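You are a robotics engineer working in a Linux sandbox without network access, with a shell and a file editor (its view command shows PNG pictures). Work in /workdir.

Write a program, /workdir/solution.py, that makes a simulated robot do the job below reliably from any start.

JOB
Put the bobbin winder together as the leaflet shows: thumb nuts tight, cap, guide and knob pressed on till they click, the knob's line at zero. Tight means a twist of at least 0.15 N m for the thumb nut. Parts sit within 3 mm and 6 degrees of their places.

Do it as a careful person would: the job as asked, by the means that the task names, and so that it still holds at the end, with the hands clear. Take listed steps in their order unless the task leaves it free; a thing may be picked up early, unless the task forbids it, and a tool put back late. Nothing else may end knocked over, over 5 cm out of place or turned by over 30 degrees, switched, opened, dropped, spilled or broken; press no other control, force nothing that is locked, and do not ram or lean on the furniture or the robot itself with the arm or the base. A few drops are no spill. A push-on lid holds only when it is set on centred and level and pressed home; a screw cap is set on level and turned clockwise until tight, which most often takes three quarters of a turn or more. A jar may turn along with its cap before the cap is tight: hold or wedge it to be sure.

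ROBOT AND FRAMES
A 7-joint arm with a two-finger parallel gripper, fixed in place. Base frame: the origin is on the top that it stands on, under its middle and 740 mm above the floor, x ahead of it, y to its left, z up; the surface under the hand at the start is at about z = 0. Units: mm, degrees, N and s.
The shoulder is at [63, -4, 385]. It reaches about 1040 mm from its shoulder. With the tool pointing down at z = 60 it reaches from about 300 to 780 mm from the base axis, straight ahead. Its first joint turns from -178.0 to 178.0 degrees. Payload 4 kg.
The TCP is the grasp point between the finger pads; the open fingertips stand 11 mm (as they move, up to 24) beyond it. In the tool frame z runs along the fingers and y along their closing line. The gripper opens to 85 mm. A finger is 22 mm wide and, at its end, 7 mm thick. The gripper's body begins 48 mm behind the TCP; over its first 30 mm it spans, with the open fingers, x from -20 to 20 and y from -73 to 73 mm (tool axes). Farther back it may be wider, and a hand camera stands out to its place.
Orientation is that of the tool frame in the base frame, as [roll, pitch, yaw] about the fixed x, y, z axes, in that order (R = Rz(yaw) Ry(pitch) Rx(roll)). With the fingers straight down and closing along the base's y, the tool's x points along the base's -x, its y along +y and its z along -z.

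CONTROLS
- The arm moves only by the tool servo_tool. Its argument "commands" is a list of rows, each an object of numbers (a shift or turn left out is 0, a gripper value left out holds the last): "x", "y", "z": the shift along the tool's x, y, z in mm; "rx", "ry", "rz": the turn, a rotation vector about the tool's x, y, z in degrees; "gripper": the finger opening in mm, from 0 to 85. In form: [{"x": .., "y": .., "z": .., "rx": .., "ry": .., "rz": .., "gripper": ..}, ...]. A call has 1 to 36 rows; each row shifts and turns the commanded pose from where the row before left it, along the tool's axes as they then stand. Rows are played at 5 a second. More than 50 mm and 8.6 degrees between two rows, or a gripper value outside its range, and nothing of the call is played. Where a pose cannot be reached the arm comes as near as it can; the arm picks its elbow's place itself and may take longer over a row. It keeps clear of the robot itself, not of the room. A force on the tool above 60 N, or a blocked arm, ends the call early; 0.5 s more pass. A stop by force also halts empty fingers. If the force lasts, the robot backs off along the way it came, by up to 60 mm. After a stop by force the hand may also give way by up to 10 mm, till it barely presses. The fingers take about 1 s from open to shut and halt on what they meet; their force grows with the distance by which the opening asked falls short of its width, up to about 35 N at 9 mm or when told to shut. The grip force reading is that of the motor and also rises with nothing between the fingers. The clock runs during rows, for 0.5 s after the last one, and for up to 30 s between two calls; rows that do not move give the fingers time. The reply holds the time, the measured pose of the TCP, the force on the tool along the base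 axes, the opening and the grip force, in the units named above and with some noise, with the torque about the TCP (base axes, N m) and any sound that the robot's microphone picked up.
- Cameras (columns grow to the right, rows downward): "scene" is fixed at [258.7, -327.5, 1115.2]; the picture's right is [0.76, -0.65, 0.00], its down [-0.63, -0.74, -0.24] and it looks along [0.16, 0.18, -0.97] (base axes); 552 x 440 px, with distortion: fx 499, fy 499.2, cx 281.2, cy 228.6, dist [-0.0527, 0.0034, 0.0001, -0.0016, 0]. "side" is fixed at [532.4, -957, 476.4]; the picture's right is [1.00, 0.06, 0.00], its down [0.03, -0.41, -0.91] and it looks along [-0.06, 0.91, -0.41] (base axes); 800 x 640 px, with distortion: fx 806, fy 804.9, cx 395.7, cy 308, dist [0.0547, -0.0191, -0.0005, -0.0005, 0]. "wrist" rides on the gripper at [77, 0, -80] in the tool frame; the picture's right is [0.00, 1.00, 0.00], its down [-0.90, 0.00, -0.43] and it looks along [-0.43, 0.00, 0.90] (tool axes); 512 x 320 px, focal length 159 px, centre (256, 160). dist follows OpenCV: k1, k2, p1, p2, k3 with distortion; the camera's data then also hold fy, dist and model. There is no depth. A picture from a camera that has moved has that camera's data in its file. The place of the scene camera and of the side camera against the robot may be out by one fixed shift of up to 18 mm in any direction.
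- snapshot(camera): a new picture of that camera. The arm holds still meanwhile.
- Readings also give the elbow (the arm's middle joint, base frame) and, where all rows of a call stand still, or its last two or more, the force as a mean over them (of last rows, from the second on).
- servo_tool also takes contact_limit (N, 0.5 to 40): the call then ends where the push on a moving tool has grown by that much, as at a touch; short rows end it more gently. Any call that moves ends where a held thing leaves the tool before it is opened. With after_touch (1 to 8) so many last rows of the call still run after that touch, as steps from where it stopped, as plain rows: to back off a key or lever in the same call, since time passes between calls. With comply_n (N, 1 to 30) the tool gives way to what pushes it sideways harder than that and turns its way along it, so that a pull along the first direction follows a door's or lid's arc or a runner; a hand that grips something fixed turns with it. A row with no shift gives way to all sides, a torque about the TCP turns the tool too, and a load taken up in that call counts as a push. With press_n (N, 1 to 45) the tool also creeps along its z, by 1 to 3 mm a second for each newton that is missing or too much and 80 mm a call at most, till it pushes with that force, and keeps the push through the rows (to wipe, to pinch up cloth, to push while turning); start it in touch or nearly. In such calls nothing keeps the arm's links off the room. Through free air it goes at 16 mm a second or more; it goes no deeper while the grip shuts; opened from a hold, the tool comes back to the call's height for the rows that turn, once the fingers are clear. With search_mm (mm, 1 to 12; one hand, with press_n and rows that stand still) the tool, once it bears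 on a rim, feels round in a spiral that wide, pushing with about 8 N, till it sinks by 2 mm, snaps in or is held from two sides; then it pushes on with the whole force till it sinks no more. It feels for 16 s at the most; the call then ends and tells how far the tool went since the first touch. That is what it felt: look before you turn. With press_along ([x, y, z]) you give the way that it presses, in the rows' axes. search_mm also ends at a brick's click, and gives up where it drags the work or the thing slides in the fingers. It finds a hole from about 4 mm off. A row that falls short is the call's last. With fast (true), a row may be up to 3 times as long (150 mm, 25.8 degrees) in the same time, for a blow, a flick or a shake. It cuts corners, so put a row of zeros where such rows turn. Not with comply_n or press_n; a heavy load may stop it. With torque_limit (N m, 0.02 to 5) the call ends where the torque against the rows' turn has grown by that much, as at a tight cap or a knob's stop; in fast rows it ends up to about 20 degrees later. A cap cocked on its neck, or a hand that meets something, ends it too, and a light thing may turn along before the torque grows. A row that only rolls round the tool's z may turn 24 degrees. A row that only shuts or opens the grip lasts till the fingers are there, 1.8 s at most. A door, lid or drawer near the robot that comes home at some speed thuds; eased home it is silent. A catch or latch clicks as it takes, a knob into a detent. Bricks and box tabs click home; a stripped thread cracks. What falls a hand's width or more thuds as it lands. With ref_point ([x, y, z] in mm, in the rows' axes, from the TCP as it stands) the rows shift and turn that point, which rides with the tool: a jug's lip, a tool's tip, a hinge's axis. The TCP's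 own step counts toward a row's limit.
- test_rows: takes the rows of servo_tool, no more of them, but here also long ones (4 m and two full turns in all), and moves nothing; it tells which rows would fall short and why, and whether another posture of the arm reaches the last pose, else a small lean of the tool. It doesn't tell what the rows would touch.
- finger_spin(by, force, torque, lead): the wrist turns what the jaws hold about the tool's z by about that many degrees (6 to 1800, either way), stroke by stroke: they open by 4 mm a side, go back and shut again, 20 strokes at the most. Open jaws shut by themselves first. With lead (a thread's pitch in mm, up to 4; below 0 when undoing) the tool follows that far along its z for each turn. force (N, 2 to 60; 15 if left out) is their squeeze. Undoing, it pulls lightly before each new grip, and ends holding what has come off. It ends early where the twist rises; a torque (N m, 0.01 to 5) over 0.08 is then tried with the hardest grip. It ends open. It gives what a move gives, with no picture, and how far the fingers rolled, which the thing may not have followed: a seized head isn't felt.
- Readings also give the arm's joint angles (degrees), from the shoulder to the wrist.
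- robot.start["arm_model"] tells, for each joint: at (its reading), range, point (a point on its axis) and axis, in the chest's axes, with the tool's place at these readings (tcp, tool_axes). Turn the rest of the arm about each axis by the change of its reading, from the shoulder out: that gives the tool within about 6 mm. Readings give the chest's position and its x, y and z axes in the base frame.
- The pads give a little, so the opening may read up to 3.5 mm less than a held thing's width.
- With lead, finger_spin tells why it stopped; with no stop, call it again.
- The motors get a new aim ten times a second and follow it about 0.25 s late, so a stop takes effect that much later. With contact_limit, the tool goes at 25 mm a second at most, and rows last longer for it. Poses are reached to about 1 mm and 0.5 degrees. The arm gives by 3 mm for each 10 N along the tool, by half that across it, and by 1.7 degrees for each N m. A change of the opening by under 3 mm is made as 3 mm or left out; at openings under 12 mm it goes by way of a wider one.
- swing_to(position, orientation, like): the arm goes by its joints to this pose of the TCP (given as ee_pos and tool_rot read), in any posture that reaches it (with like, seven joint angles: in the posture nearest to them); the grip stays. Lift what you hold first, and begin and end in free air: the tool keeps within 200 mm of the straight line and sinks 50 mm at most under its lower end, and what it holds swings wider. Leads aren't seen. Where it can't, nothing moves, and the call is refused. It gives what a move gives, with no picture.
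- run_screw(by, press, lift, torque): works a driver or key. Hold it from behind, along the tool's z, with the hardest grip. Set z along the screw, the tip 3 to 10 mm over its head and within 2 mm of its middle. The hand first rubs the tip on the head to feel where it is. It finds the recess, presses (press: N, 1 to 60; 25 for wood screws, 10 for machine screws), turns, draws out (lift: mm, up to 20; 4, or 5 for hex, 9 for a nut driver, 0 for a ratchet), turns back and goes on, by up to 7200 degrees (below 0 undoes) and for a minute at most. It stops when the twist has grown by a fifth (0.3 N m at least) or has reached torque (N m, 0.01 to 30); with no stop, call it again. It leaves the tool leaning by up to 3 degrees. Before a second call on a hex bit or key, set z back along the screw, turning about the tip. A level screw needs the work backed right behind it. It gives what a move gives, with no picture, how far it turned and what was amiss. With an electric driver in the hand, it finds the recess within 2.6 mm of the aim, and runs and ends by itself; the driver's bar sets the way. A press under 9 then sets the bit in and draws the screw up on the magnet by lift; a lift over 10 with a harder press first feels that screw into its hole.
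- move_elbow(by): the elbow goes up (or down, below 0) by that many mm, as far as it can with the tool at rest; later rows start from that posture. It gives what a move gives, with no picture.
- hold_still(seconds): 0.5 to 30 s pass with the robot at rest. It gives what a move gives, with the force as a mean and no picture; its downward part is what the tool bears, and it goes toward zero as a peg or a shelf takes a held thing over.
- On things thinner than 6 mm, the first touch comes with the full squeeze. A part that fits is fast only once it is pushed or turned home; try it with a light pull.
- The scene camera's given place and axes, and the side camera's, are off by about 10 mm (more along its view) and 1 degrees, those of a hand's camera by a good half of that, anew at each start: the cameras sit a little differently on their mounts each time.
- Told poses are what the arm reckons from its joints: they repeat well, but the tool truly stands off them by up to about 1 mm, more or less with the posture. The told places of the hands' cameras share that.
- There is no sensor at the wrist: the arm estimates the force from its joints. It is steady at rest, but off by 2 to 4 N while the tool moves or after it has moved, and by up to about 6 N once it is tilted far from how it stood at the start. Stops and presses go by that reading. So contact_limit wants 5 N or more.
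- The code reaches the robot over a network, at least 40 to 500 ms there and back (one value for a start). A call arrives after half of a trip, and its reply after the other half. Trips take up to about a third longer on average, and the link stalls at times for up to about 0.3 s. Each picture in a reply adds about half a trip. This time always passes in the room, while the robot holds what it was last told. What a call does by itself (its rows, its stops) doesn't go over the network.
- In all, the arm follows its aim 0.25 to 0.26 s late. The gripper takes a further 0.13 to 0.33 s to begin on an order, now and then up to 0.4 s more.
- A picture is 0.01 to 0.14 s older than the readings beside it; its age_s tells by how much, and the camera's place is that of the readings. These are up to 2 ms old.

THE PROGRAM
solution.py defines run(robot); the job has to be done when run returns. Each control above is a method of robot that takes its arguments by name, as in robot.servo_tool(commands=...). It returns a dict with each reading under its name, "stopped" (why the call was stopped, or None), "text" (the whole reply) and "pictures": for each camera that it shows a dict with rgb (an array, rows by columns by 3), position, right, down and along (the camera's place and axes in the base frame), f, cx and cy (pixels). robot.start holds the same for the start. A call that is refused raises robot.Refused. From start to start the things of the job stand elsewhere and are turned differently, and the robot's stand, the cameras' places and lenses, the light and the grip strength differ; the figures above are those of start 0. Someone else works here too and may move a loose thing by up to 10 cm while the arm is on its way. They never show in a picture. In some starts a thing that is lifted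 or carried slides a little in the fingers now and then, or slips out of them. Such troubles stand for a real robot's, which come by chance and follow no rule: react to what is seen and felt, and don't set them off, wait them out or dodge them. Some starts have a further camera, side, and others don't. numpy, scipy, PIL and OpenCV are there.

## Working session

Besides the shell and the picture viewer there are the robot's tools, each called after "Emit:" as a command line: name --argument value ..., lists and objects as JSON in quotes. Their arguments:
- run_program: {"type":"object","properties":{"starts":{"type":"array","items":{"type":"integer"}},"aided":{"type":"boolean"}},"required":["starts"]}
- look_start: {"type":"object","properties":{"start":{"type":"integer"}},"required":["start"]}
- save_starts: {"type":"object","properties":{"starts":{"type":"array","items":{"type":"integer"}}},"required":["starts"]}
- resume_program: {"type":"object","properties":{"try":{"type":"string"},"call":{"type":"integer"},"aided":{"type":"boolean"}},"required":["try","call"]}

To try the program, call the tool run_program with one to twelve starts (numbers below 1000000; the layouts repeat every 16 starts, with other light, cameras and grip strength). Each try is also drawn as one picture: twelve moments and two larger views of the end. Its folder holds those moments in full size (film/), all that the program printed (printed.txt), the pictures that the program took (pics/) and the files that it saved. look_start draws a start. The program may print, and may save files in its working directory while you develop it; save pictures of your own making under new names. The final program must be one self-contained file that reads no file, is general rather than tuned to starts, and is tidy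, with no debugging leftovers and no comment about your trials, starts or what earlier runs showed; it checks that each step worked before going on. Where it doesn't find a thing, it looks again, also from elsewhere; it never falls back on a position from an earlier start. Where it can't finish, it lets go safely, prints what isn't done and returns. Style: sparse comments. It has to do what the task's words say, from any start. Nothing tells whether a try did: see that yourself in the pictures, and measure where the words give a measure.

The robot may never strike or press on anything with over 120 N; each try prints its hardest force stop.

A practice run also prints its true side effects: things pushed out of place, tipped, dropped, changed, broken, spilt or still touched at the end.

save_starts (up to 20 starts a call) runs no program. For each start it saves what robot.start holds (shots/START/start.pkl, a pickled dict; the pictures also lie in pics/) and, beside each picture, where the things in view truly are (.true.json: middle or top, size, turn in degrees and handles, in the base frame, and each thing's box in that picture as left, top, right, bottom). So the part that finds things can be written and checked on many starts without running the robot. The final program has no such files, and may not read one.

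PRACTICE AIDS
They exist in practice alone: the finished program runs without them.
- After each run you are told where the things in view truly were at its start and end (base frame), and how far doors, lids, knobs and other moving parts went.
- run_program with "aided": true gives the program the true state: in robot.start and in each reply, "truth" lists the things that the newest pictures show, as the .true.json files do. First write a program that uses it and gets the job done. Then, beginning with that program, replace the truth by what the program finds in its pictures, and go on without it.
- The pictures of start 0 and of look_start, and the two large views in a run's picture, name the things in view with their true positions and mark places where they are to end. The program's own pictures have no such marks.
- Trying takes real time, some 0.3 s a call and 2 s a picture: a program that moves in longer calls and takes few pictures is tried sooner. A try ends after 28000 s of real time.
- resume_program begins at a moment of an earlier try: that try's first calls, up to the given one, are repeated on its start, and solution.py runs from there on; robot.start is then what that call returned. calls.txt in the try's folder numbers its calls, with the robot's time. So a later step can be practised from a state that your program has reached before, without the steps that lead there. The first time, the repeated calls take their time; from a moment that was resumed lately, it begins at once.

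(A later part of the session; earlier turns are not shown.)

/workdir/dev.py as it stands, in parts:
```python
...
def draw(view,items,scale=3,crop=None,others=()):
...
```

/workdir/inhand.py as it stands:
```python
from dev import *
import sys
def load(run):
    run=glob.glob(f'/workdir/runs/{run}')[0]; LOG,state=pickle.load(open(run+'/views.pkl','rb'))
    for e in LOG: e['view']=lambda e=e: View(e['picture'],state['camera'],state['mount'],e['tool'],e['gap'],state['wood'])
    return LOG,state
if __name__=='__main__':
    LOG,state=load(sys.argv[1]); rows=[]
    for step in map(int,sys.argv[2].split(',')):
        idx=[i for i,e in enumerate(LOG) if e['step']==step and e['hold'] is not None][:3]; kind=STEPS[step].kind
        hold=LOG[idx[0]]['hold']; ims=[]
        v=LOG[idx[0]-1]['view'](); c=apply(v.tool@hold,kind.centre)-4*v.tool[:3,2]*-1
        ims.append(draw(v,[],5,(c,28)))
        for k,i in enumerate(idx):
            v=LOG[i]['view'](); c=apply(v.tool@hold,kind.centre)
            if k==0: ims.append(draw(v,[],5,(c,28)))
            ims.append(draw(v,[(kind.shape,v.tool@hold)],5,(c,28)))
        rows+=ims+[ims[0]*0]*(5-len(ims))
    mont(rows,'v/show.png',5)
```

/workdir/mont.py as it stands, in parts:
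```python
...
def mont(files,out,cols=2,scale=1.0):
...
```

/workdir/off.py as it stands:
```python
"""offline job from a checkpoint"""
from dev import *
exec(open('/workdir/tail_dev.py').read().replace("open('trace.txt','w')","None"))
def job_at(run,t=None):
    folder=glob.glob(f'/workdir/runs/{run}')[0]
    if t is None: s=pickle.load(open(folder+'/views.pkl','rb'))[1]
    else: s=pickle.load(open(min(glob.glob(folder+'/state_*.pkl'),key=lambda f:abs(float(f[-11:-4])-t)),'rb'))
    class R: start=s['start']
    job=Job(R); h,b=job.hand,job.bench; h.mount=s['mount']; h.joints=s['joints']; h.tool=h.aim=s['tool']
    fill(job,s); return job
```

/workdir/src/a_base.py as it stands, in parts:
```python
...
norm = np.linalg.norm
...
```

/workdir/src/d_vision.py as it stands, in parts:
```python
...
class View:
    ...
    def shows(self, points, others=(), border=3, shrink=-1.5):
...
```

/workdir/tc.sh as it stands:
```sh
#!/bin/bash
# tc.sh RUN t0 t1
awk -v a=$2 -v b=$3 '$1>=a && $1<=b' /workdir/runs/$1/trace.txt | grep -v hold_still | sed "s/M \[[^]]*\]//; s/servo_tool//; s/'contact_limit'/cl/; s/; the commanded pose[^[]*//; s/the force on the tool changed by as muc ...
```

Emit:
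run_program --starts '[3,5,7,8,10,12]' --aided true

```text
start 3: the program ran to its end; ended at 1832 s after 954 calls; force stops 0; side effects: none; picture: runs/021_start3/film.png
truly, at the start (base frame, mm): winder housing middle [450.0, -81.0, 58.0], turned -46.0 degrees; tension base middle [273.0, -126.0, 5.0], turned 160.0 degrees; felt washer middle [327.0, 220.0, 26.0], turned -47.0 degrees; tension disc middle [287.0, 264.0, 26.0], turned -47.0 degrees; tension disc middle [368.0, 176.0, 26.0], turned -47.0 degrees; felt washer middle [409.0, 132.0, 26.0], turned -47.0 degrees; tension spring middle [457.0, 283.0, 8.0], turned -120.0 degrees; stop lever middle [528.0, 88.0, 5.0], turned -27.0 degrees; drive collar middle [737.0, -209.0, 5.0], turned 125.0 degrees; empty bobbin middle [673.0, -345.0, 6.0], turned -50.0 degrees; felt pad middle [356.0, -233.0, 5.0], turned -74.0 degrees; cone holder middle [527.0, 7.0, 21.0], turned -136.0 degrees; quilting thread cone middle [225.0, 405.0, 50.0], turned 169.0 degrees; square mast middle [253.0, 301.0, 89.0], turned -47.0 degrees; eyelet bar middle [851.0, -150.0, 14.0], turned 180.0 degrees; thumb nut middle [234.0, 29.0, 7.0], turned -82.0 degrees
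truly, at the end (base frame, mm): winder housing middle [450.0, -81.0, 58.0], turned -46.0 degrees; tension base middle [430.0, -111.0, 59.0], turned 13.0 degrees; felt washer middle [327.0, 220.0, 26.0], turned -47.0 degrees; tension disc middle [287.0, 264.0, 26.0], turned -47.0 degrees; tension disc middle [429.0, -112.0, 69.0], turned -96.0 degrees; felt washer middle [429.0, -112.0, 66.0], turned -96.0 degrees; tension spring middle [457.0, 283.0, 8.0], turned -120.0 degrees; stop lever middle [531.0, -143.0, 69.0], turned -136.0 degrees; drive collar middle [488.0, -175.0, 59.0], turned 3.0 degrees; empty bobbin middle [487.0, -175.0, 70.0], turned -156.0 degrees; felt pad middle [410.0, 7.0, 59.0], turned -47.0 degrees; cone holder middle [409.0, 7.0, 84.0], turned -138.0 degrees; quilting thread cone middle [277.0, 462.0, 21.0], turned 133.0 degrees; square mast middle [455.0, -39.0, 129.0], turned 134.0 degrees; eyelet bar middle [455.0, -39.0, 198.0], turned 134.0 degrees; thumb nut middle [234.0, 29.0, 7.0], turned -82.0 degrees
END disc it does not go home
END cone it does not go home
left 0 cpu 77

start 5: the program ran to its end; ended at 2748 s after 1398 calls; force stops 0; side effects: none; picture: runs/021_start5/film.png
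truly, at the start (base frame, mm): winder housing middle [486.0, -62.0, 58.0], turned 124.0 degrees; tension base middle [426.0, 157.0, 5.0], turned 66.0 degrees; felt washer middle [269.0, 282.0, 26.0], turned -44.0 degrees; tension disc middle [226.0, 323.0, 26.0], turned -44.0 degrees; tension disc middle [313.0, 240.0, 26.0], turned -44.0 degrees; felt washer middle [356.0, 199.0, 26.0], turned -44.0 degrees; tension spring middle [383.0, 279.0, 8.0], turned 18.0 degrees; stop lever middle [509.0, -380.0, 5.0], turned 86.0 degrees; drive collar middle [599.0, 19.0, 5.0], turned -77.0 degrees; empty bobbin middle [374.0, -335.0, 6.0], turned -115.0 degrees; felt pad middle [323.0, 96.0, 5.0], turned 55.0 degrees; cone holder middle [232.0, 219.0, 21.0], turned -173.0 degrees; quilting thread cone middle [26.0, 325.0, 50.0], turned 19.0 degrees; square mast middle [190.0, 358.0, 89.0], turned -44.0 degrees; eyelet bar middle [727.0, -200.0, 14.0], turned 109.0 degrees; thumb nut middle [178.0, 74.0, 7.0], turned -49.0 degrees
truly, at the end (base frame, mm): winder housing middle [486.0, -62.0, 58.0], turned 124.0 degrees; tension base middle [512.0, -35.0, 59.0], turned 25.0 degrees; felt washer middle [511.0, -36.0, 74.0], turned -101.0 degrees; tension disc middle [511.0, -37.0, 71.0], turned -11.0 degrees; tension disc middle [512.0, -36.0, 68.0], turned -102.0 degrees; felt washer middle [511.0, -36.0, 65.0], turned -87.0 degrees; tension spring middle [512.0, -36.0, 84.0], turned 7.0 degrees; stop lever middle [417.0, 12.0, 69.0], turned 33.0 degrees; drive collar middle [465.0, 37.0, 59.0], turned -123.0 degrees; empty bobbin middle [465.0, 37.0, 70.0], turned -66.0 degrees; felt pad middle [510.0, -157.0, 59.0], turned 26.0 degrees; cone holder middle [510.0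, -156.0, 84.0], turned 129.0 degrees; quilting thread cone middle [510.0, -157.0, 113.0], turned 49.0 degrees; square mast middle [474.0, -103.0, 129.0], turned -56.0 degrees; eyelet bar middle [474.0, -103.0, 198.0], turned 123.0 degrees; thumb nut middle [400.0, 1.0, 81.0], turned -95.0 degrees
END knob it does not go home
left 0 cpu 182

start 7: the program ran to its end; ended at 1844 s after 990 calls; force stops 0; side effects: none; picture: runs/021_start7/film.png
truly, at the start (base frame, mm): winder housing middle [444.0, 320.0, 58.0], turned -92.0 degrees; tension base middle [558.0, 326.0, 5.0], turned -63.0 degrees; felt washer middle [764.0, 120.0, 26.0], turned -177.0 degrees; tension disc middle [823.0, 123.0, 26.0], turned -177.0 degrees; tension disc middle [704.0, 117.0, 26.0], turned -177.0 degrees; felt washer middle [644.0, 114.0, 26.0], turned -177.0 degrees; tension spring middle [687.0, 25.0, 8.0], turned -47.0 degrees; stop lever middle [2.0, 260.0, 5.0], turned 180.0 degrees; drive collar middle [322.0, 245.0, 5.0], turned 95.0 degrees; empty bobbin middle [283.0, 379.0, 6.0], turned -76.0 degrees; felt pad middle [506.0, 75.0, 5.0], turned -88.0 degrees; cone holder middle [821.0, 328.0, 21.0], turned -102.0 degrees; quilting thread cone middle [608.0, 226.0, 50.0], turned 15.0 degrees; square mast middle [873.0, 126.0, 89.0], turned -177.0 degrees; eyelet bar middle [233.0, 145.0, 14.0], turned -135.0 degrees; thumb nut middle [679.0, 265.0, 7.0], turned 179.0 degrees
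truly, at the end (base frame, mm): winder housing middle [444.0, 320.0, 58.0], turned -92.0 degrees; tension base middle [408.0, 313.0, 59.0], turned -124.0 degrees; felt washer middle [763.0, 120.0, 26.0], turned -177.0 degrees; tension disc middle [823.0, 123.0, 26.0], turned -177.0 degrees; tension disc middle [408.0, 313.0, 69.0], turned -20.0 degrees; felt washer middle [407.0, 313.0, 66.0], turned 45.0 degrees; tension spring middle [687.0, 25.0, 8.0], turned -47.0 degrees; stop lever middle [456.0, 219.0, 69.0], turned 178.0 degrees; drive collar middle [402.0, 227.0, 59.0], turned 106.0 degrees; empty bobbin middle [402.0, 227.0, 70.0], turned -93.0 degrees; felt pad middle [479.0, 410.0, 59.0], turned 88.0 degrees; cone holder middle [479.0, 411.0, 84.0], turned 32.0 degrees; quilting thread cone middle [571.0, 364.0, 21.0], turned 86.0 degrees; square mast middle [476.0, 345.0, 129.0], turned -92.0 degrees; eyelet bar middle [476.0, 345.0, 198.0], turned -92.0 degrees; thumb nut middle [679.0, 265.0, 7.0], turned 179.0 degrees
END disc it does not go home
END cone it does not go home
left 0 cpu 61

start 8: the program ran to its end; ended at 2753 s after 1374 calls; force stops 0; side effects: none; picture: runs/021_start8/film.png
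truly, at the start (base frame, mm): winder housing middle [496.0, -124.0, 58.0], turned 46.0 degrees; tension base middle [255.0, -204.0, 5.0], turned 118.0 degrees; felt washer middle [286.0, 187.0, 26.0], turned -45.0 degrees; tension disc middle [244.0, 230.0, 26.0], turned -45.0 degrees; tension disc middle [329.0, 145.0, 26.0], turned -45.0 degrees; felt washer middle [371.0, 103.0, 26.0], turned -45.0 degrees; tension spring middle [438.0, 3.0, 8.0], turned -111.0 degrees; stop lever middle [391.0, -29.0, 5.0], turned 126.0 degrees; drive collar middle [592.0, -351.0, 5.0], turned -156.0 degrees; empty bobbin middle [319.0, -345.0, 6.0], turned -88.0 degrees; felt pad middle [191.0, -61.0, 5.0], turned 84.0 degrees; cone holder middle [506.0, 38.0, 21.0], turned -74.0 degrees; quilting thread cone middle [329.0, 405.0, 50.0], turned -79.0 degrees; square mast middle [208.0, 265.0, 89.0], turned -45.0 degrees; eyelet bar middle [808.0, -201.0, 14.0], turned 161.0 degrees; thumb nut middle [202.0, 105.0, 7.0], turned 137.0 degrees
truly, at the end (base frame, mm): winder housing middle [496.0, -124.0, 58.0], turned 46.0 degrees; tension base middle [527.0, -143.0, 59.0], turned 149.0 degrees; felt washer middle [527.0, -144.0, 74.0], turned -104.0 degrees; tension disc middle [527.0, -144.0, 71.0], turned -60.0 degrees; tension disc middle [527.0, -144.0, 68.0], turned -90.0 degrees; felt washer middle [527.0, -144.0, 65.0], turned -76.0 degrees; stop lever middle [555.0, -42.0, 69.0], turned -45.0 degrees; drive collar middle [589.0, -83.0, 59.0], turned 115.0 degrees; empty bobbin middle [589.0, -83.0, 70.0], turned -178.0 degrees; felt pad middle [409.0, -168.0, 59.0], turned -135.0 degrees; cone holder middle [409.0, -167.0, 84.0], turned 31.0 degrees; quilting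 thread cone middle [409.0, -167.0, 113.0], turned -65.0 degrees; square mast middle [454.0, -121.0, 129.0], turned 137.0 degrees; eyelet bar middle [454.0, -122.0, 198.0], turned -134.0 degrees; thumb nut middle [540.0, -27.0, 81.0], turned 74.0 degrees; thumb nut middle [527.0, -143.0, 99.0], turned 51.0 degrees
left 0 cpu 183

start 10: the program ran to its end; ended at 3470 s after 1901 calls; force stops 1, the hardest at 60 N; side effects: none; picture: runs/021_start10/film.png
truly, at the start (base frame, mm): winder housing middle [268.0, -164.0, 58.0], turned -92.0 degrees; tension base middle [131.0, -251.0, 5.0], turned -113.0 degrees; felt washer middle [430.0, 203.0, 26.0], turned -84.0 degrees; tension disc middle [424.0, 262.0, 26.0], turned -84.0 degrees; tension disc middle [435.0, 143.0, 26.0], turned -84.0 degrees; felt washer middle [441.0, 83.0, 26.0], turned -84.0 degrees; tension spring middle [132.0, -58.0, 8.0], turned -53.0 degrees; stop lever middle [87.0, -174.0, 5.0], turned 76.0 degrees; drive collar middle [425.0, -30.0, 5.0], turned -62.0 degrees; empty bobbin middle [273.0, -399.0, 6.0], turned -135.0 degrees; felt pad middle [225.0, 64.0, 5.0], turned 148.0 degrees; cone holder middle [351.0, 18.0, 21.0], turned -178.0 degrees; quilting thread cone middle [222.0, 242.0, 50.0], turned -74.0 degrees; square mast middle [419.0, 312.0, 89.0], turned -84.0 degrees; eyelet bar middle [404.0, -200.0, 14.0], turned -80.0 degrees; thumb nut middle [348.0, 254.0, 7.0], turned 94.0 degrees
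truly, at the end (base frame, mm): winder housing middle [268.0, -164.0, 58.0], turned -92.0 degrees; tension base middle [232.0, -171.0, 59.0], turned -56.0 degrees; felt washer middle [232.0, -170.0, 65.0], turned -153.0 degrees; tension disc middle [232.0, -171.0, 71.0], turned -93.0 degrees; tension disc middle [232.0, -171.0, 68.0], turned -153.0 degrees; felt washer middle [424.0, 1.0, 2.0], turned 75.0 degrees; tension spring middle [132.0, -58.0, 8.0], turned -53.0 degrees; stop lever middle [278.0, -265.0, 69.0], turned 178.0 degrees; drive collar middle [226.0, -257.0, 59.0], turned -114.0 degrees; empty bobbin middle [226.0, -256.0, 70.0], turned -137.0 degrees; felt pad middle [303.0, -74.0, 59.0], turned 134.0 degrees; cone holder middle [304.0, -73.0, 84.0], turned 166.0 degrees; quilting thread cone middle [303.0, -72.0, 113.0], turned -152.0 degrees; square mast middle [301.0, -138.0, 129.0], turned -2.0 degrees; eyelet bar middle [301.0, -138.0, 198.0], turned 88.0 degrees; thumb nut middle [300.0, -265.0, 81.0], turned -154.0 degrees
END washer it does not go home
left 0 cpu 442

start 12: the program ran to its end; ended at 2573 s after 1524 calls; force stops 0; side effects: none; picture: runs/021_start12/film.png
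truly, at the start (base frame, mm): winder housing middle [438.0, -64.0, 58.0], turned 71.0 degrees; tension base middle [446.0, 364.0, 5.0], turned -159.0 degrees; felt washer middle [251.0, 294.0, 26.0], turned -45.0 degrees; tension disc middle [208.0, 336.0, 26.0], turned -45.0 degrees; tension disc middle [293.0, 251.0, 26.0], turned -45.0 degrees; felt washer middle [336.0, 209.0, 26.0], turned -45.0 degrees; tension spring middle [188.0, 195.0, 8.0], turned -97.0 degrees; stop lever middle [626.0, -135.0, 5.0], turned -99.0 degrees; drive collar middle [585.0, -382.0, 5.0], turned 91.0 degrees; empty bobbin middle [324.0, -259.0, 6.0], turned 9.0 degrees; felt pad middle [240.0, 54.0, 5.0], turned -41.0 degrees; cone holder middle [83.0, 379.0, 21.0], turned 146.0 degrees; quilting thread cone middle [278.0, 478.0, 50.0], turned -75.0 degrees; square mast middle [173.0, 371.0, 89.0], turned -45.0 degrees; eyelet bar middle [724.0, -211.0, 14.0], turned -9.0 degrees; thumb nut middle [130.0, 297.0, 7.0], turned 25.0 degrees
truly, at the end (base frame, mm): winder housing middle [437.0, -64.0, 58.0], turned 71.0 degrees; tension base middle [474.0, -68.0, 59.0], turned 61.0 degrees; felt washer middle [473.0, -68.0, 65.0], turned -110.0 degrees; tension disc middle [473.0, -69.0, 71.0], turned -51.0 degrees; tension disc middle [473.0, -68.0, 68.0], turned -95.0 degrees; felt washer middle [470.0, -11.0, 56.0], turned -75.0 degrees; tension spring middle [188.0, 195.0, 8.0], turned -97.0 degrees; stop lever middle [456.0, 36.0, 69.0], turned -20.0 degrees; drive collar middle [504.0, 12.0, 59.0], turned 1.0 degrees; empty bobbin middle [504.0, 12.0, 70.0], turned 65.0 degrees; felt pad middle [377.0, -140.0, 59.0], turned -171.0 degrees; cone holder middle [377.0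, -141.0, 84.0], turned -94.0 degrees; quilting thread cone middle [376.0, -141.0, 113.0], turned -73.0 degrees; square mast middle [398.0, -79.0, 129.0], turned 161.0 degrees; eyelet bar middle [398.0, -80.0, 198.0], turned -109.0 degrees; thumb nut middle [130.0, 297.0, 7.0], turned 25.0 degrees
END washer it does not go home
left 0 cpu 113
```

```bash
cd /workdir; python dg.py '021*' sum | cut -c1-150; python dg.py '021_start[37]' fail 12
```

```text
start10 ok   washer ['2572 rack [429 204 25] lean 0']
start10 FAIL washer ['14418 nothing [428 -8 1] lean 0']
start10 ok   collar ['1723 nothing [425 -29 5] lean 0', '1765 nothing [385 -38 5] lean 0']
start10 ok   guide ['22213 nothing [ 171 -451 8] lean 90']
start10 ok   knob ['23589 nothing [321 309 9] lean 0']
start10 ok   mast ['30373 nothing [448 190 19] lean 90S', '30882 nothing [272 390 4] lean 90']
start10 ok   bar ['31818 nothing [ 434 -219 12] lean 90S', '32609 nothing [ 444 -443 14] lean 180S', '3344 nothing [ 361 -418 11] lean 90S']
start12 ok   washer ['2764 nothing [468 -7 55] lean 0', '3356 rack [251 293 25] lean 0']
start12 FAIL washer ['5662 nothing [468 -7 55] lean 0', '6409 nothing [468 -8 56] lean 0', '7161 nothing [469 -9 56] lean 0']
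start12 ok   collar ['9098 nothing [541 -27 5] lean 0']
start12 ok   bobbin ['9905 nothing [ 373 -236 6] lean 0']
start12 ok   lever ['11381 pin [449 37 69] lean 0']
start12 ok   guide ['14531 nothing [ 399 -222 8] lean 90S', '14928 nothing [ 388 -320 8] lean 90S', '15538 nothing [ 389 -330 18] lean 180S']
start12 ok   knob ['17519 nothing [ 507 -168 10] lean 180S', '18185 nothing [ 390 -331 15] lean 90S', '18688 nothing [ 391 -329 15] lean 90S']
start12 ok   pad ['21301 nothing [ 290 -134 4] lean 0']
start12 ok   holder ['22377 nothing [277 438 12] lean 94S', '23066 nothing [421 392 12] lean 94']
start12 ok   cone ['24183 nothing [540 74 22] lean 95']
start3 ok   base ['2196 nothing [ 375 -132 5] lean 0']
start3 FAIL disc ['3893 pin [ 429 -111 68] lean 0', '414 pin [ 430 -110 68] lean 0', '4429 pin [ 429 -111 68] lean 0']
start3 ok   cap ['6573 nothing [ 527 -358 6] lean 0']
start3 ok   lever ['7505 nothing [547 38 8] lean 90S', '7987 nothing [655 1 5] lean 0']
start3 ok   guide ['11575 nothing [ 659 -336 7] lean 90']
start3 ok   knob ['12764 nothing [280 66 8] lean 0']
start3 FAIL cone ['14955 nothing [274 457 22] lean 95S', '15162 nothing [274 457 22] lean 95S', '15428 nothing [274 457 22] lean 95S']
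start3 ok   mast ['1699 pin [454 -39 128] lean 0']
start3 ok   bar ['17808 nothing [633 31 13] lean 0']
start5 ok   disc ['2704 rack [226 323 25] lean 0', '311 nothing [377 247 2] lean 0']
start5 ok   spring ['4565 nothing [507 81 8] lean 0']
start5 ok   collar ['7665 nothing [549 39 5] lean 0']
start5 ok   lever ['9989 nothing [ 552 -159 62] lean 90S', '10547 nothing [ 390 -330 8] lean 90S', '11289 nothing [ 389 -329 5] lean 0']
start5 ok   guide ['14645 nothing [ 452 -359 7] lean 90']
start5 FAIL knob ['15971 nothing [ 78 325 10] lean 180S', '16805 nothing [355 422 14] lean 90S', '17375 nothing [359 419 15] lean 90S']
start5 ok   cone ['23619 nothing [ 50 330 45] lean 0']
start5 ok   mast ['24895 nothing [416 168 5] lean 90S', '25421 nothing [ 391 -331 5] lean 90S', '25962 nothing [ 389 -331 5] lean 90']
start7 FAIL disc ['336 pin [408 313 68] lean 0', '3595 pin [407 313 68] lean 0', '3841 pin [407 313 68] lean 0']
start7 ok   cap ['5579 nothing [208 370 8] lean 90S', '622 nothing [211 449 6] lean 0']
start7 ok   lever ['7188 nothing [ 0 451 5] lean 0', '7712 nothing [339 370 5] lean 0S', '8064 nothing [240 421 5] lean 0']
start7 ok   nut ['9053 pin [476 219 89] lean 3']
start7 ok   guide ['11728 nothing [ 88 469 7] lean 90']
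start7 ok   knob ['12996 nothing [352 469 10] lean 180S', '13602 nothing [240 358 15] lean 90S', '14329 nothing [238 421 8] lean 0']
start7 FAIL cone ['16473 nothing [565 364 22] lean 95S', '16714 nothing [565 364 22] lean 95S', '16958 nothing [560 364 22] lean 95S']
start8 ok   nut ['4693 nothing [ 641 -306 9] lean 0', '5173 pin [ 527 -144 104] lean 0']
start8 ok   lever ['9342 nothing [605 4 8] lean 90S', '9854 nothing [ 360 -360 8] lean 90S', '10568 nothing [ 361 -361 5] lean 0']
start8 ok   nut ['11806 pin [540 -28 89] lean 1']
start8 ok   pad ['1598 nothing [227 -97 4] lean 0', '18863 nothing [ 422 -176 80] lean 90S', '19445 nothing [ 359 -360 4] lean 0']
start8 ok   mast ['22682 nothing [191 204 12] lean 85S', '23157 nothing [177 186 14] lean 83S', '2402 nothing [364 345 6] lean 90']
start8 ok   bar ['2535 nothing [ 538 -351 11] lean 90S', '25973 nothing [ 358 -357 13] lean 0', '26531 nothing [ 356 -352 13] lean 0']
== 021_start3 disc t 317.8 rack [3
 DROP disc from [ 431. -112. 161.]
 on pin 0.84 [-0.6 0.2 -0.3] | 0.84 [-0.6 0.2 -0.3] 1 False T[-0.2 0.4 -0.7] tilt 0/0
disc t 389.3 pin [ 429. -111. 68.] lean 0 tilt 10 cost 0.1 
 review {disc: 0.82} [ 429.6 -110. 68.4]
 near 0.78 [-0.2 -0.3 -0. ] 66.9 T[-0.6 -0.4 -0.8] tilt 0/0
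 TROUBLE 409.1 the part is not between the fingers
disc t 414 pin [ 430. -110. 68.] lean 0 tilt 10 cost 0.2 
 review {disc: 0.67} [ 429. -111.2 68.4]
 near 0.64 [ 0.2 0.1 -0.4] 66.5 T[-0.3 -0.6 -1.1] tilt 0/0
 TROUBLE 438.1 the part is not between the fingers
disc t 442.9 pin [ 429. -111. 68.] lean 0 tilt -10 cost 0.3 
 review {disc: 0.86} [ 429.8 -111.4 68.4]
== 021_start3 cone t 1440.3 nothin
 TROUBLE 1460 the part slipped out of the fingers
 seek cone {upright: (0.18, [278.0, 464.0, 45.0]), inverted: (0.17, [272.0, 450.0, 55.0]), lying: (0.74, [274.0, 457.0, 22.0])}
 settled 0.74 T[ 0.2 -0.6 0.5] tilt 94/95 3
cone t 1495.5 nothing [274. 457. 22.] lean 95 tilt 0 cost 1.4 stage
 review {cone: 0.75} [274.4 456.7 21.6]
 near 0.7 [-0.2 0.1 -0.5] 25.1 T[ 0.3 -0.2 -0.3] tilt 94/95
 TROUBLE 1511.8 the part is not between the fingers
cone t 1516.2 nothing [274. 457. 22.] lean 95 tilt 0 cost 1.7 stage
 review {cone: 0.71} [273.9 457.3 21.9]
 near 0.68 [ 0.3 -0.2 0.2] 26 T[-0.1 -0.2 0.7] tilt 94/95
 TROUBLE 1538.5 the part is not between the fingers
cone t 1542.8 nothing [274. 457. 22.] lean 95 tilt 30 cost 2.7 stage
== 021_start7 disc t 262 rack [704
 DROP disc from [407. 313. 195.]
 on pin 0.83 [ 0.5 0.1 -0.7] | 0.84 [ 0.6 0.1 -0.6] 0 False T[-0.1 0.1 -1.1] tilt 0/0
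disc t 336 pin [408. 313. 68.] lean 0 tilt 0 cost 0 
 review {disc: 0.82} [407.5 313.3 68. ]
 near 0.72 [0.3 0.3 0.1] 66.6 T[-0.4 -0.5 -1. ] tilt 0/0
 TROUBLE 354.8 the part is not between the fingers
disc t 359.5 pin [407. 313. 68.] lean 0 tilt 0 cost 0 
 review {disc: 0.73} [406.9 313.3 68. ]
 near 0.77 [ 0.4 -0.1 -0. ] 66.5 T[ 0.7 -0. -1.1] tilt 0/0
 TROUBLE 379.4 the part is not between the fingers
disc t 384.1 pin [407. 313. 68.] lean 0 tilt 0 cost 0.2 
 review {disc: 0.67} [407.7 313.8 68. ]
== 021_start7 cone t 1585.3 nothin
 DROP cone from [516. 372. 128.]
 seek cone {upright: (0.23, [550.0, 364.0, 44.0]), inverted: (0.22, [550.0, 358.0, 55.0]), lying: (0.69, [565.0, 364.0, 22.0])}
 settled 0.69 T[0.6 0. 0.3] tilt 94/95 3
cone t 1647.3 nothing [565. 364. 22.] lean 95 tilt 0 cost 1 stage
 review {cone: 0.74} [564.7 364. 21.9]
 near 0.72 [-0.3 -0.1 -0.6] 25.2 T[ 0.2 -0.1 -0.2] tilt 94/95
 TROUBLE 1667.3 the part is not between the fingers
cone t 1671.4 nothing [565. 364. 22.] lean 95 tilt 0 cost 1.1 stage
 review {cone: 0.57} [560. 364. 22.4]
 near 0.67 [-0.8 0.3 1.1] 27.4 T[-5.4 0. 2. ] tilt 94/95
 TROUBLE 1691.7 the part is not between the fingers
cone t 1695.8 nothing [560. 364. 22.] lean 95 tilt 10 cost 3.1 stage
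```

```bash
cd /workdir && python dg.py '021_start1[02]' fail 15 | cut -c1-125; python dg.py '021_start5' fail 34 | grep -v review | cut -c1-140
```

```text
== 021_start10 washer t 377.4 nothi
 TROUBLE 570.1 it was not found
 on pin 0.08 [ 0.2 0.1 -1. ] | 0.09 [-0.1 0.4 -0.4] 1 False T[4. 0.5 8.1] tilt 0/0
 seek washer {upright: (0.2, [206.0, -276.0, 56.0])}
 review {washer: 0.04} [435.4 87.1 25.3]
 review {washer: 0.03} [426.2 206.1 25.3]
 seek washer {upright: (0.04, [393.0, 222.0, 14.0])}
 TROUBLE 762.9 it was not found
 seek washer {upright: (0.22, [429.0, -7.0, 1.0])}
 leaning [(0.64, 27), (0.65, 27), (0.63, 27), (0.6, 28)]
 settled 0.65 T[-0.2 0. 0.3] tilt 153/27 3
 on pin 0.09 [ 0.1 0. -1. ] | 0.09 [ 0.2 0.1 -0.7] 1 False T[4.1 0.5 8. ] tilt 0/0
 seek washer {upright: (0.21, [207.0, -276.0, 56.0])}
 review {washer: 0.04} [435.8 87.8 25.3]
 review {washer: 0.03} [434.7 199.6 25.3]
 seek washer {upright: (0.04, [393.0, 223.0, 14.0])}
== 021_start12 washer t 491.6 nothi
 TROUBLE 514.6 the part slipped out of the fingers
 on pin 0.09 [ 0. -0.1 -1. ] | 0.09 [ 0.1 -0.1 -0.9] 1 False T[ 2.8 -0.8 8.6] tilt 0/0
 seek washer {upright: (0.85, [467.0, -7.0, 56.0])}
 seek washer {upright: (0.89, [468.0, -7.0, 55.0])}
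 settled 0.89 T[ 0.7 0.1 -1.1] tilt 0/0 3
washer t 566.2 nothing [468. -7. 55.] lean 0 tilt 10 cost 0.1 
 review {washer: 0.89} [467.6 -6.7 55.4]
 near 0.84 [-0.1 0.1 0.2] 54.3 T[-0.4 0.6 -0.4] tilt 0/0
 TROUBLE 589.3 the part slipped out of the fingers
 on pin 0.09 [ 0.1 -0.1 -0.9] | 0.09 [ 0.2 -0.2 -0.6] 1 False T[ 2.9 -0.7 8.7] tilt 0/0
 seek washer {upright: (0.86, [467.0, -8.0, 56.0])}
 seek washer {upright: (0.85, [468.0, -8.0, 56.0])}
 settled 0.85 T[ 0.9 -0.1 -1. ] tilt 0/0 3
washer t 640.9 nothing [468. -8. 56.] lean 0 tilt 10 cost 0.1 
 review {washer: 0.91} [467.6 -7.7 55.5]
== 021_start5 knob t 1507.1 nothin
 DROP knob from [124. 305. 99.]
 seek knob {upright: (0.58, [78.0, 325.0, 9.0]), inverted: (0.65, [78.0, 325.0, 10.0]), lying: (0.2, [79.0, 323.0, 14.0])}
 settled 0.65 3
knob t 1597.1 nothing [ 78. 325. 10.] lean 180 tilt -35 cost 2.2 stage
 near 0.75 [ 0.5 -0.3 0.4] 18.4 
 seek knob {upright: (0.26, [356.0, 428.0, 8.0]), inverted: (0.24, [356.0, 428.0, 9.0]), lying: (0.7, [355.0, 422.0, 14.0])}
 settled 0.7 3
knob t 1680.5 nothing [355. 422. 14.] lean 90 tilt 0 cost 0 stage
 near 0.66 [0.3 0.4 0.5] 15.1 
 seek knob {upright: (0.34, [357.0, 425.0, 8.0]), inverted: (0.32, [357.0, 427.0, 10.0]), lying: (0.76, [359.0, 419.0, 15.0])}
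 settled 0.76 3
knob t 1737.5 nothing [359. 419. 15.] lean 90 tilt -35 cost 1.2 stage
 near 0.73 [ 0.3 -0.9 0.3] 15.6 
 TROUBLE 1763.8 the part slipped out of the fingers
 seek knob {upright: (0.55, [320.0, 420.0, 9.0]), inverted: (0.54, [320.0, 421.0, 10.0]), lying: (0.22, [322.0, 416.0, 14.0])}
 leaning [(0.52, 3), (0.52, 3), (0.53, 3), (0.53, 1)]
 settled 0.55 3
knob t 1782.3 nothing [320. 420. 9.] lean 0 tilt 0 cost 0 
knob t 1796.8 nothing [321. 419. 8.] lean 0 tilt 0 cost 0 
 near 0.45 [-0. 0.3 0.7] 0.9 
 enter 0 BLOCKED 0.7 off [-0.6 0.3] F [-0.6, 0.6, 2.0]
 felt -0.2 off [-1.3 0.5] None [chest position: [0.0, -0.0, 384.8], chest axes: [[1.0, 0.0, 0.0002], [0.0, 1.0, 0.0], [-0.0002, 0.
 enter 0 BLOCKED 0.2 off [ 0.1 -0.6] F [-1.4, 2.1, 2.4]
 felt -0.3 off [-0.6 -0.4] None [chest position: [-0.1, -0.0, 384.8], chest axes: [[1.0, 0.0, 0.0002], [0.0, 1.0, 0.0], [-0.0002, 
 enter -0 BLOCKED -0.3 off [-0. 0.1] F [-2.3, 1.2, 3.0]
 felt -0.6 off [0.9 1.7] None [chest position: [0.0, -0.0, 384.8], chest axes: [[1.0, 0.0, 0.0001], [0.0, 1.0, 0.0], [-0.0001, 0.0
 enter 0 BLOCKED -0.5 off [0.3 0.1] F [-1.1, -0.3, 1.4]
 felt -0.5 off [-0.2 0.3] None [chest position: [-0.1, -0.0, 384.8], chest axes: [[1.0, 0.0, 0.0002], [0.0, 1.0, 0.0], [-0.0002, 0
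 enter 0 BLOCKED -0.6 off [-0.1 0.2] F [-1.5, -0.6, 3.9]
```

```bash
cd /workdir && ./tc.sh 021_start12 508 516 150;  ./tc.sh 021_start12 583 590 150; grep -n "washer\|TROUBLE" runs/021_start10/log.txt | sed -n '28,40p' | cut -c1-120; cat > t33.py <<'EOF'
from off import *
from inhand import load
ims=[]
for run,ts,c in (('021_start5',(1560,1597),(78,325,9)),('021_start5',(1765,1812),(320,420,9)),('021_start12',(1700,1752),(507,-168,9)),('021_start3',(1240,1290),(280,66,9))):
    LOG,state=load(run); c=np.array(c,float)
    V=[e['view']() for e in LOG if ts[0]<e['time']<ts[1]]; V=[v for v in V if norm(v.eye-c)<220 and v.shows(c[None])[0]]
    ims+=([draw(v,[],4,(c,24)) for v in V]+[np.zeros((192,192,3),np.uint8)]*5)[:5]
mont(ims,'v/a.png',5)
EOF
OMP_NUM_THREADS=1 python t33.py
```

```text
508.4  3 {cl: 8} [466.9, -7.7, 80.5] F [-0.1, -0.2, 1.0]  gap 40.7 0.0  
511.2  8 {'press_n': 6, } [468.5, -8.0, 78.2] F [1.5, -0.9, 6.0]  gap 40.3 0.3  
513.4  1 {} [468.0, -7.6, 80.4] F [-1.1, 0.6, 12.4]  gap 23.1 20.5  
514.6  2 {cl: 15} [468.0, -7.4, 82.7] F [0.3, -0.4, 0.7]  gap 20.4 0.4 row 2: the held thing left the tool[] 
583.6  3 {cl: 8} [466.6, -8.9, 80.6] F [0.3, 0.3, 0.9]  gap 39.7 0.1  
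585.8  8 {'press_n': 6, } [466.7, -8.8, 78.2] F [-0.7, 0.0, 6.2]  gap 39.7 0.3  
588.0  1 {} [467.3, -7.8, 80.3] F [-1.8, 0.3, 10.5]  gap 23.1 19.8  
589.3  2 {cl: 15} [467.6, -7.6, 82.5] F [-0.4, 0.1, 1.3]  gap 17.6 0.1 row 2: the held thing left the tool[] 
120:   seek washer {'upright': (0.03, [392.0, 224.0, 14.0])}
121:   TROUBLE 1328.9 it was not found
123:washer t 1441.8 nothing [428.  -8.   1.] lean 0.0 tilt -20.0 cost 0.5 
124:   review {'spring': 0.39, 'collar': 0.79, 'bobbin': 0.1, 'knob': 0.51, 'washer': 0.45, 'lever': 0.13} [429.1  -5.8 
126:   seek washer {'upright': (0.2, [206.0, -276.0, 56.0])}
128:   review {'washer': 0.04} [436.   87.3  25.3]
130:   review {'washer': 0.03} [435.  200.4  25.3]
131:   seek washer {'upright': (0.04, [393.0, 228.0, 14.0])}
132:   TROUBLE 1672.2 it was not found
138:   review {'spring': 0.2, 'collar': 0.81, 'bobbin': 0.07, 'knob': 0.45, 'washer': 0.44, 'lever': 0.03} [425.1 -29.2 
140:   TROUBLE 1719.5 the part is not between the fingers
142:   review {'spring': 0.13, 'collar': 0.82, 'bobbin': 0.07, 'knob': 0.52, 'washer': 0.79, 'lever': 0.17} [425.1 -28.7
146:   TROUBLE 1744.3 dropped on purpose
```

View /workdir/v/a.png

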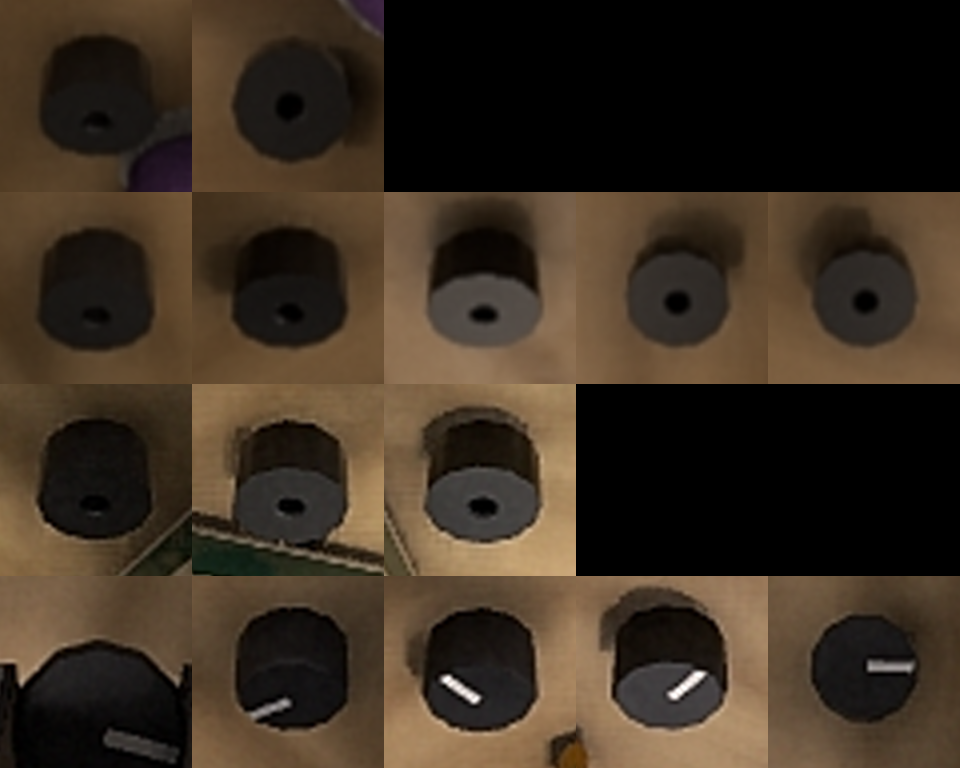

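```bash
cd /workdir && ./tc.sh 021_start5 1748 1765 170; ./tc.sh 017_start5 3310 3323 170; grep -h "TROUBLE" runs/021*/log.txt | cut -d' ' -f6- | sort | uniq -c; for f in runs/021*/log.txt; do awk -v f=$f '/^[a-z]+ t [0-9]/{k=$1} /slipped out|no longer seen/{print f,k,$2}' $f; done | sed 's/runs.//; s/.log.txt//' | tr '\n' ';'
```

```text
1748.7 swing_to 0 {} [374.9, 368.6, 94.6] F [-2.7, 1.6, 2.7]  gap 44.0 0.0  [28, 51, 0, 112, -77, 35, -29]
1753.4  15 {cl: 8} [363.4, 406.8, 36.2] F [-1.4, 0.9, 1.9]  gap 44.0 0.1  
1755.8  3 {cl: 8} [362.8, 408.2, 34.1] F [-2.1, 0.7, 3.6]  gap 44.0 0.1  
1757.2  1 {} [362.3, 409.2, 33.3] F [-1.8, 1.6, 2.6]  gap 28.8 43.0  
1758.2  2 {cl: 15} [362.2, 408.1, 38.8] F [-1.0, 0.5, 2.1]  gap 28.8 44.3  
1760.0  6 {} [376.8, 367.3, 99.9] F [-2.2, 2.0, 1.3]  gap 28.8 43.6  
1763.8 swing_to 0 {} [369.9, 314.4, 92.8] F [-1.2, -0.3, 3.4]  gap 0.0 33.8 the held thing left the tool[] [31, 47, 2, 114, -58, 30, -32]
3312.4  16 {cl: 8} [328.1, 359.2, 30.5] F [-2.1, -0.7, 2.4]  gap 44.0 0.0  
3314.6  2 {cl: 8} [328.8, 361.4, 28.6] F [-3.1, 0.2, 3.1]  gap 44.0 0.1  
3315.9  1 {} [328.9, 361.3, 28.7] F [-2.9, 0.1, 3.3]  gap 30.0 43.7  
3316.9  2 {cl: 15} [328.0, 360.4, 33.1] F [-3.4, 0.8, 1.2]  gap 30.0 43.6  
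3318.5  5 {} [324.3, 312.4, 91.2] F [-1.8, 1.7, 0.8]  gap 30.0 43.8  
3322.2 swing_to 0 {} [351.6, 358.8, 75.4] F [-3.2, 2.2, 2.5]  gap 0.0 32.0 the held thing left the tool[] [36, 54, -3, 135, 24, -45, 10]
     40 dropped on purpose
      5 it was not found
      2 the part does not go on
     17 the part is not between the fingers
      1 the part is not on its pin
     17 the part slipped out of the fingers
021_start10 knob 2322.9;021_start10 bar 3235.1;021_start12 washer 296.2;021_start12 washer 514.6;021_start12 washer 589.3;021_start12 washer 664.3;021_start12 washer 738.7;021_start12 washer 813.3;021_start12 pad 2099.6;021_start3 lever 773.7;021_start3 cone 1460.0;021_start5 spring 430.8;021_start5 knob 1763.8;021_start5 mast 2617.1;021_start8 nut 440.8;021_start8 bar 2626.8;021_start8 bar 2681.7;
```

```bash
cd /workdir && for f in runs/021*/log.txt; do awk -v f=$f '/^[a-z]+ t [0-9]/{k=$0} /measure/{m=$0} /slipped out|no longer seen/{if(k!~/^washer/) print f,$2,k, "|", m}' $f; done | sed 's/runs.021_//; s/.log.txt//; s/  */ /g; s/cost [^ ]*//' | cut -c1-190; for a in "10 2322.9" "10 3235.1" "12 2099.6" "3 773.7" "5 430.8" "5 2617.1" "8 440.8" "8 2626.8" "8 2681.7"; do set -- $a; grep "^$2 " runs/021_start$1/trace.txt | head -1 | cut -c1-75; done
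```

```text
start10 2322.9 knob t 2275.2 nothing [370. 397. 8.] lean 0.0 tilt 50.0  | measure 0.73 [ 0.1 -0.4 0.1 0. ] | 0.79 [ 0.1 -0.4 0. -3.2] 
start10 3235.1 bar t 3181.8 nothing [ 434. -219. 12.] lean 90.0 tilt -20.0  stage | measure 0.36 [ 0.1 -0.3 0. 0. ] | 0.43 [-0.8 -0.1 -2.3 -1.8] T[-2.3 1.1 0.5] tilt 91/91
start12 2099.6 pad t 2062.2 nothing [240. 54. 5.] lean 0.0 tilt -30.0  | measure 0.3 [ 0.1 -0.1 0.1 0. ] | 0.48 [-0.1 -0.2 5.2 -0.1] T[5.8 0.4 5.2] tilt 25/0
start3 773.7 lever t 750.5 nothing [547. 38. 8.] lean 90.0 tilt -10.0  stage | measure 0.79 [ 0.1 0.2 0.1 -0.2] | 0.85 [-0. 0.2 0.1 -1.6] T[-0.5 -0.2 -0. ] tilt 90/90
start3 1460.0 cone t 1440.3 nothing [225. 405. 45.] lean 0.0 tilt 0.0  | measure 0.81 [-0. 0.1 -0. -0.2] | 0.86 [-0.1 0. 0.2 -0.7] T[ 0.5 -0.4 -1.1] tilt 0/0
start5 430.8 spring t 407.5 nothing [383. 279. 8.] lean 0.0 tilt 10.0  | measure 0.73 [-0.1 -0. -0.1 0. ] | 0.74 [ 0. -0. -0.1 0. ] T[ 0. -0.5 -0.2] tilt 0/0
start5 1763.8 knob t 1737.5 nothing [359. 419. 15.] lean 90.0 tilt -35.0  stage | measure 0.89 [ 0.5 -0.1 0.4 0. ] | 0.91 [ 0.4 -0.2 0.6 0. ] 
start5 2617.1 mast t 2596.2 nothing [ 389. -331. 5.] lean 90.0 tilt -45.0  | measure 0.82 [-0. 0.1 0. -0.1] | 0.83 [-0.1 0.1 5.7 -4.7] T[ 1.4 0. -0.9] tilt 90/90
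start8 440.8 nut t 422.2 nothing [ 635. -303. 9.] lean 0.0 tilt 0.0  | measure 0.66 [ 0.1 0.2 0.1 -0.1] | 0.74 [-0. 0.1 -0.1 -2.8] T[-0.3 -0.7 -0.2] tilt 0/0
start8 2626.8 bar t 2597.3 nothing [ 358. -357. 13.] lean 0.0 tilt 0.0  | measure 0.61 [-0.1 -0.3 -0. 0.2] | 0.61 [-0. -0.3 -0.1 0.2] T[-0.2 -0. -0.3] tilt 0/1
start8 2681.7 bar t 2653.1 nothing [ 356. -352. 13.] lean 0.0 tilt 0.0  | measure 0.63 [ 0.2 -0.3 0.1 -0. ] | 0.62 [ 0. -0.3 0.3 -0.1] T[ 0.6 0.6 -0.7] tilt 0/1
2322.9 swing_to 0 {} [319.1, 296.4, 57.7] F [-1.2, 0.3, 0.5] M [-0.01, -0.1
3235.1 swing_to 0 {} [374.1, -405.8, 140.8] F [-1.6, -0.5, 0.3] M [0.23, -0
2099.6 servo_tool 7 {'contact_limit': 6} [378.0, -141.3, 127.5] F [1.8, 0.8
773.7 swing_to 0 {} [616.7, 37.6, 233.1] F [2.6, -0.7, 2.3] M [0.15, 0.42, 
430.8 swing_to 0 {} [508.8, 40.6, 144.6] F [0.3, -0.9, 2.5] M [0.06, 0.11, 
2617.1 servo_tool 5 {} [492.2, -311.9, 84.1] F [-1.5, -0.4, 2.8] M [0.08, -
440.8 servo_tool 6 {} [635.1, -303.2, 107.8] F [-0.6, 0.2, -0.1] M [0.14, 0
2626.8 swing_to 0 {} [400.9, -298.6, 204.2] F [-0.9, 0.7, -2.4] M [-0.09, -
2681.7 swing_to 0 {} [354.9, -351.4, 180.9] F [-0.5, 1.2, -1.5] M [-0.38, 0
```

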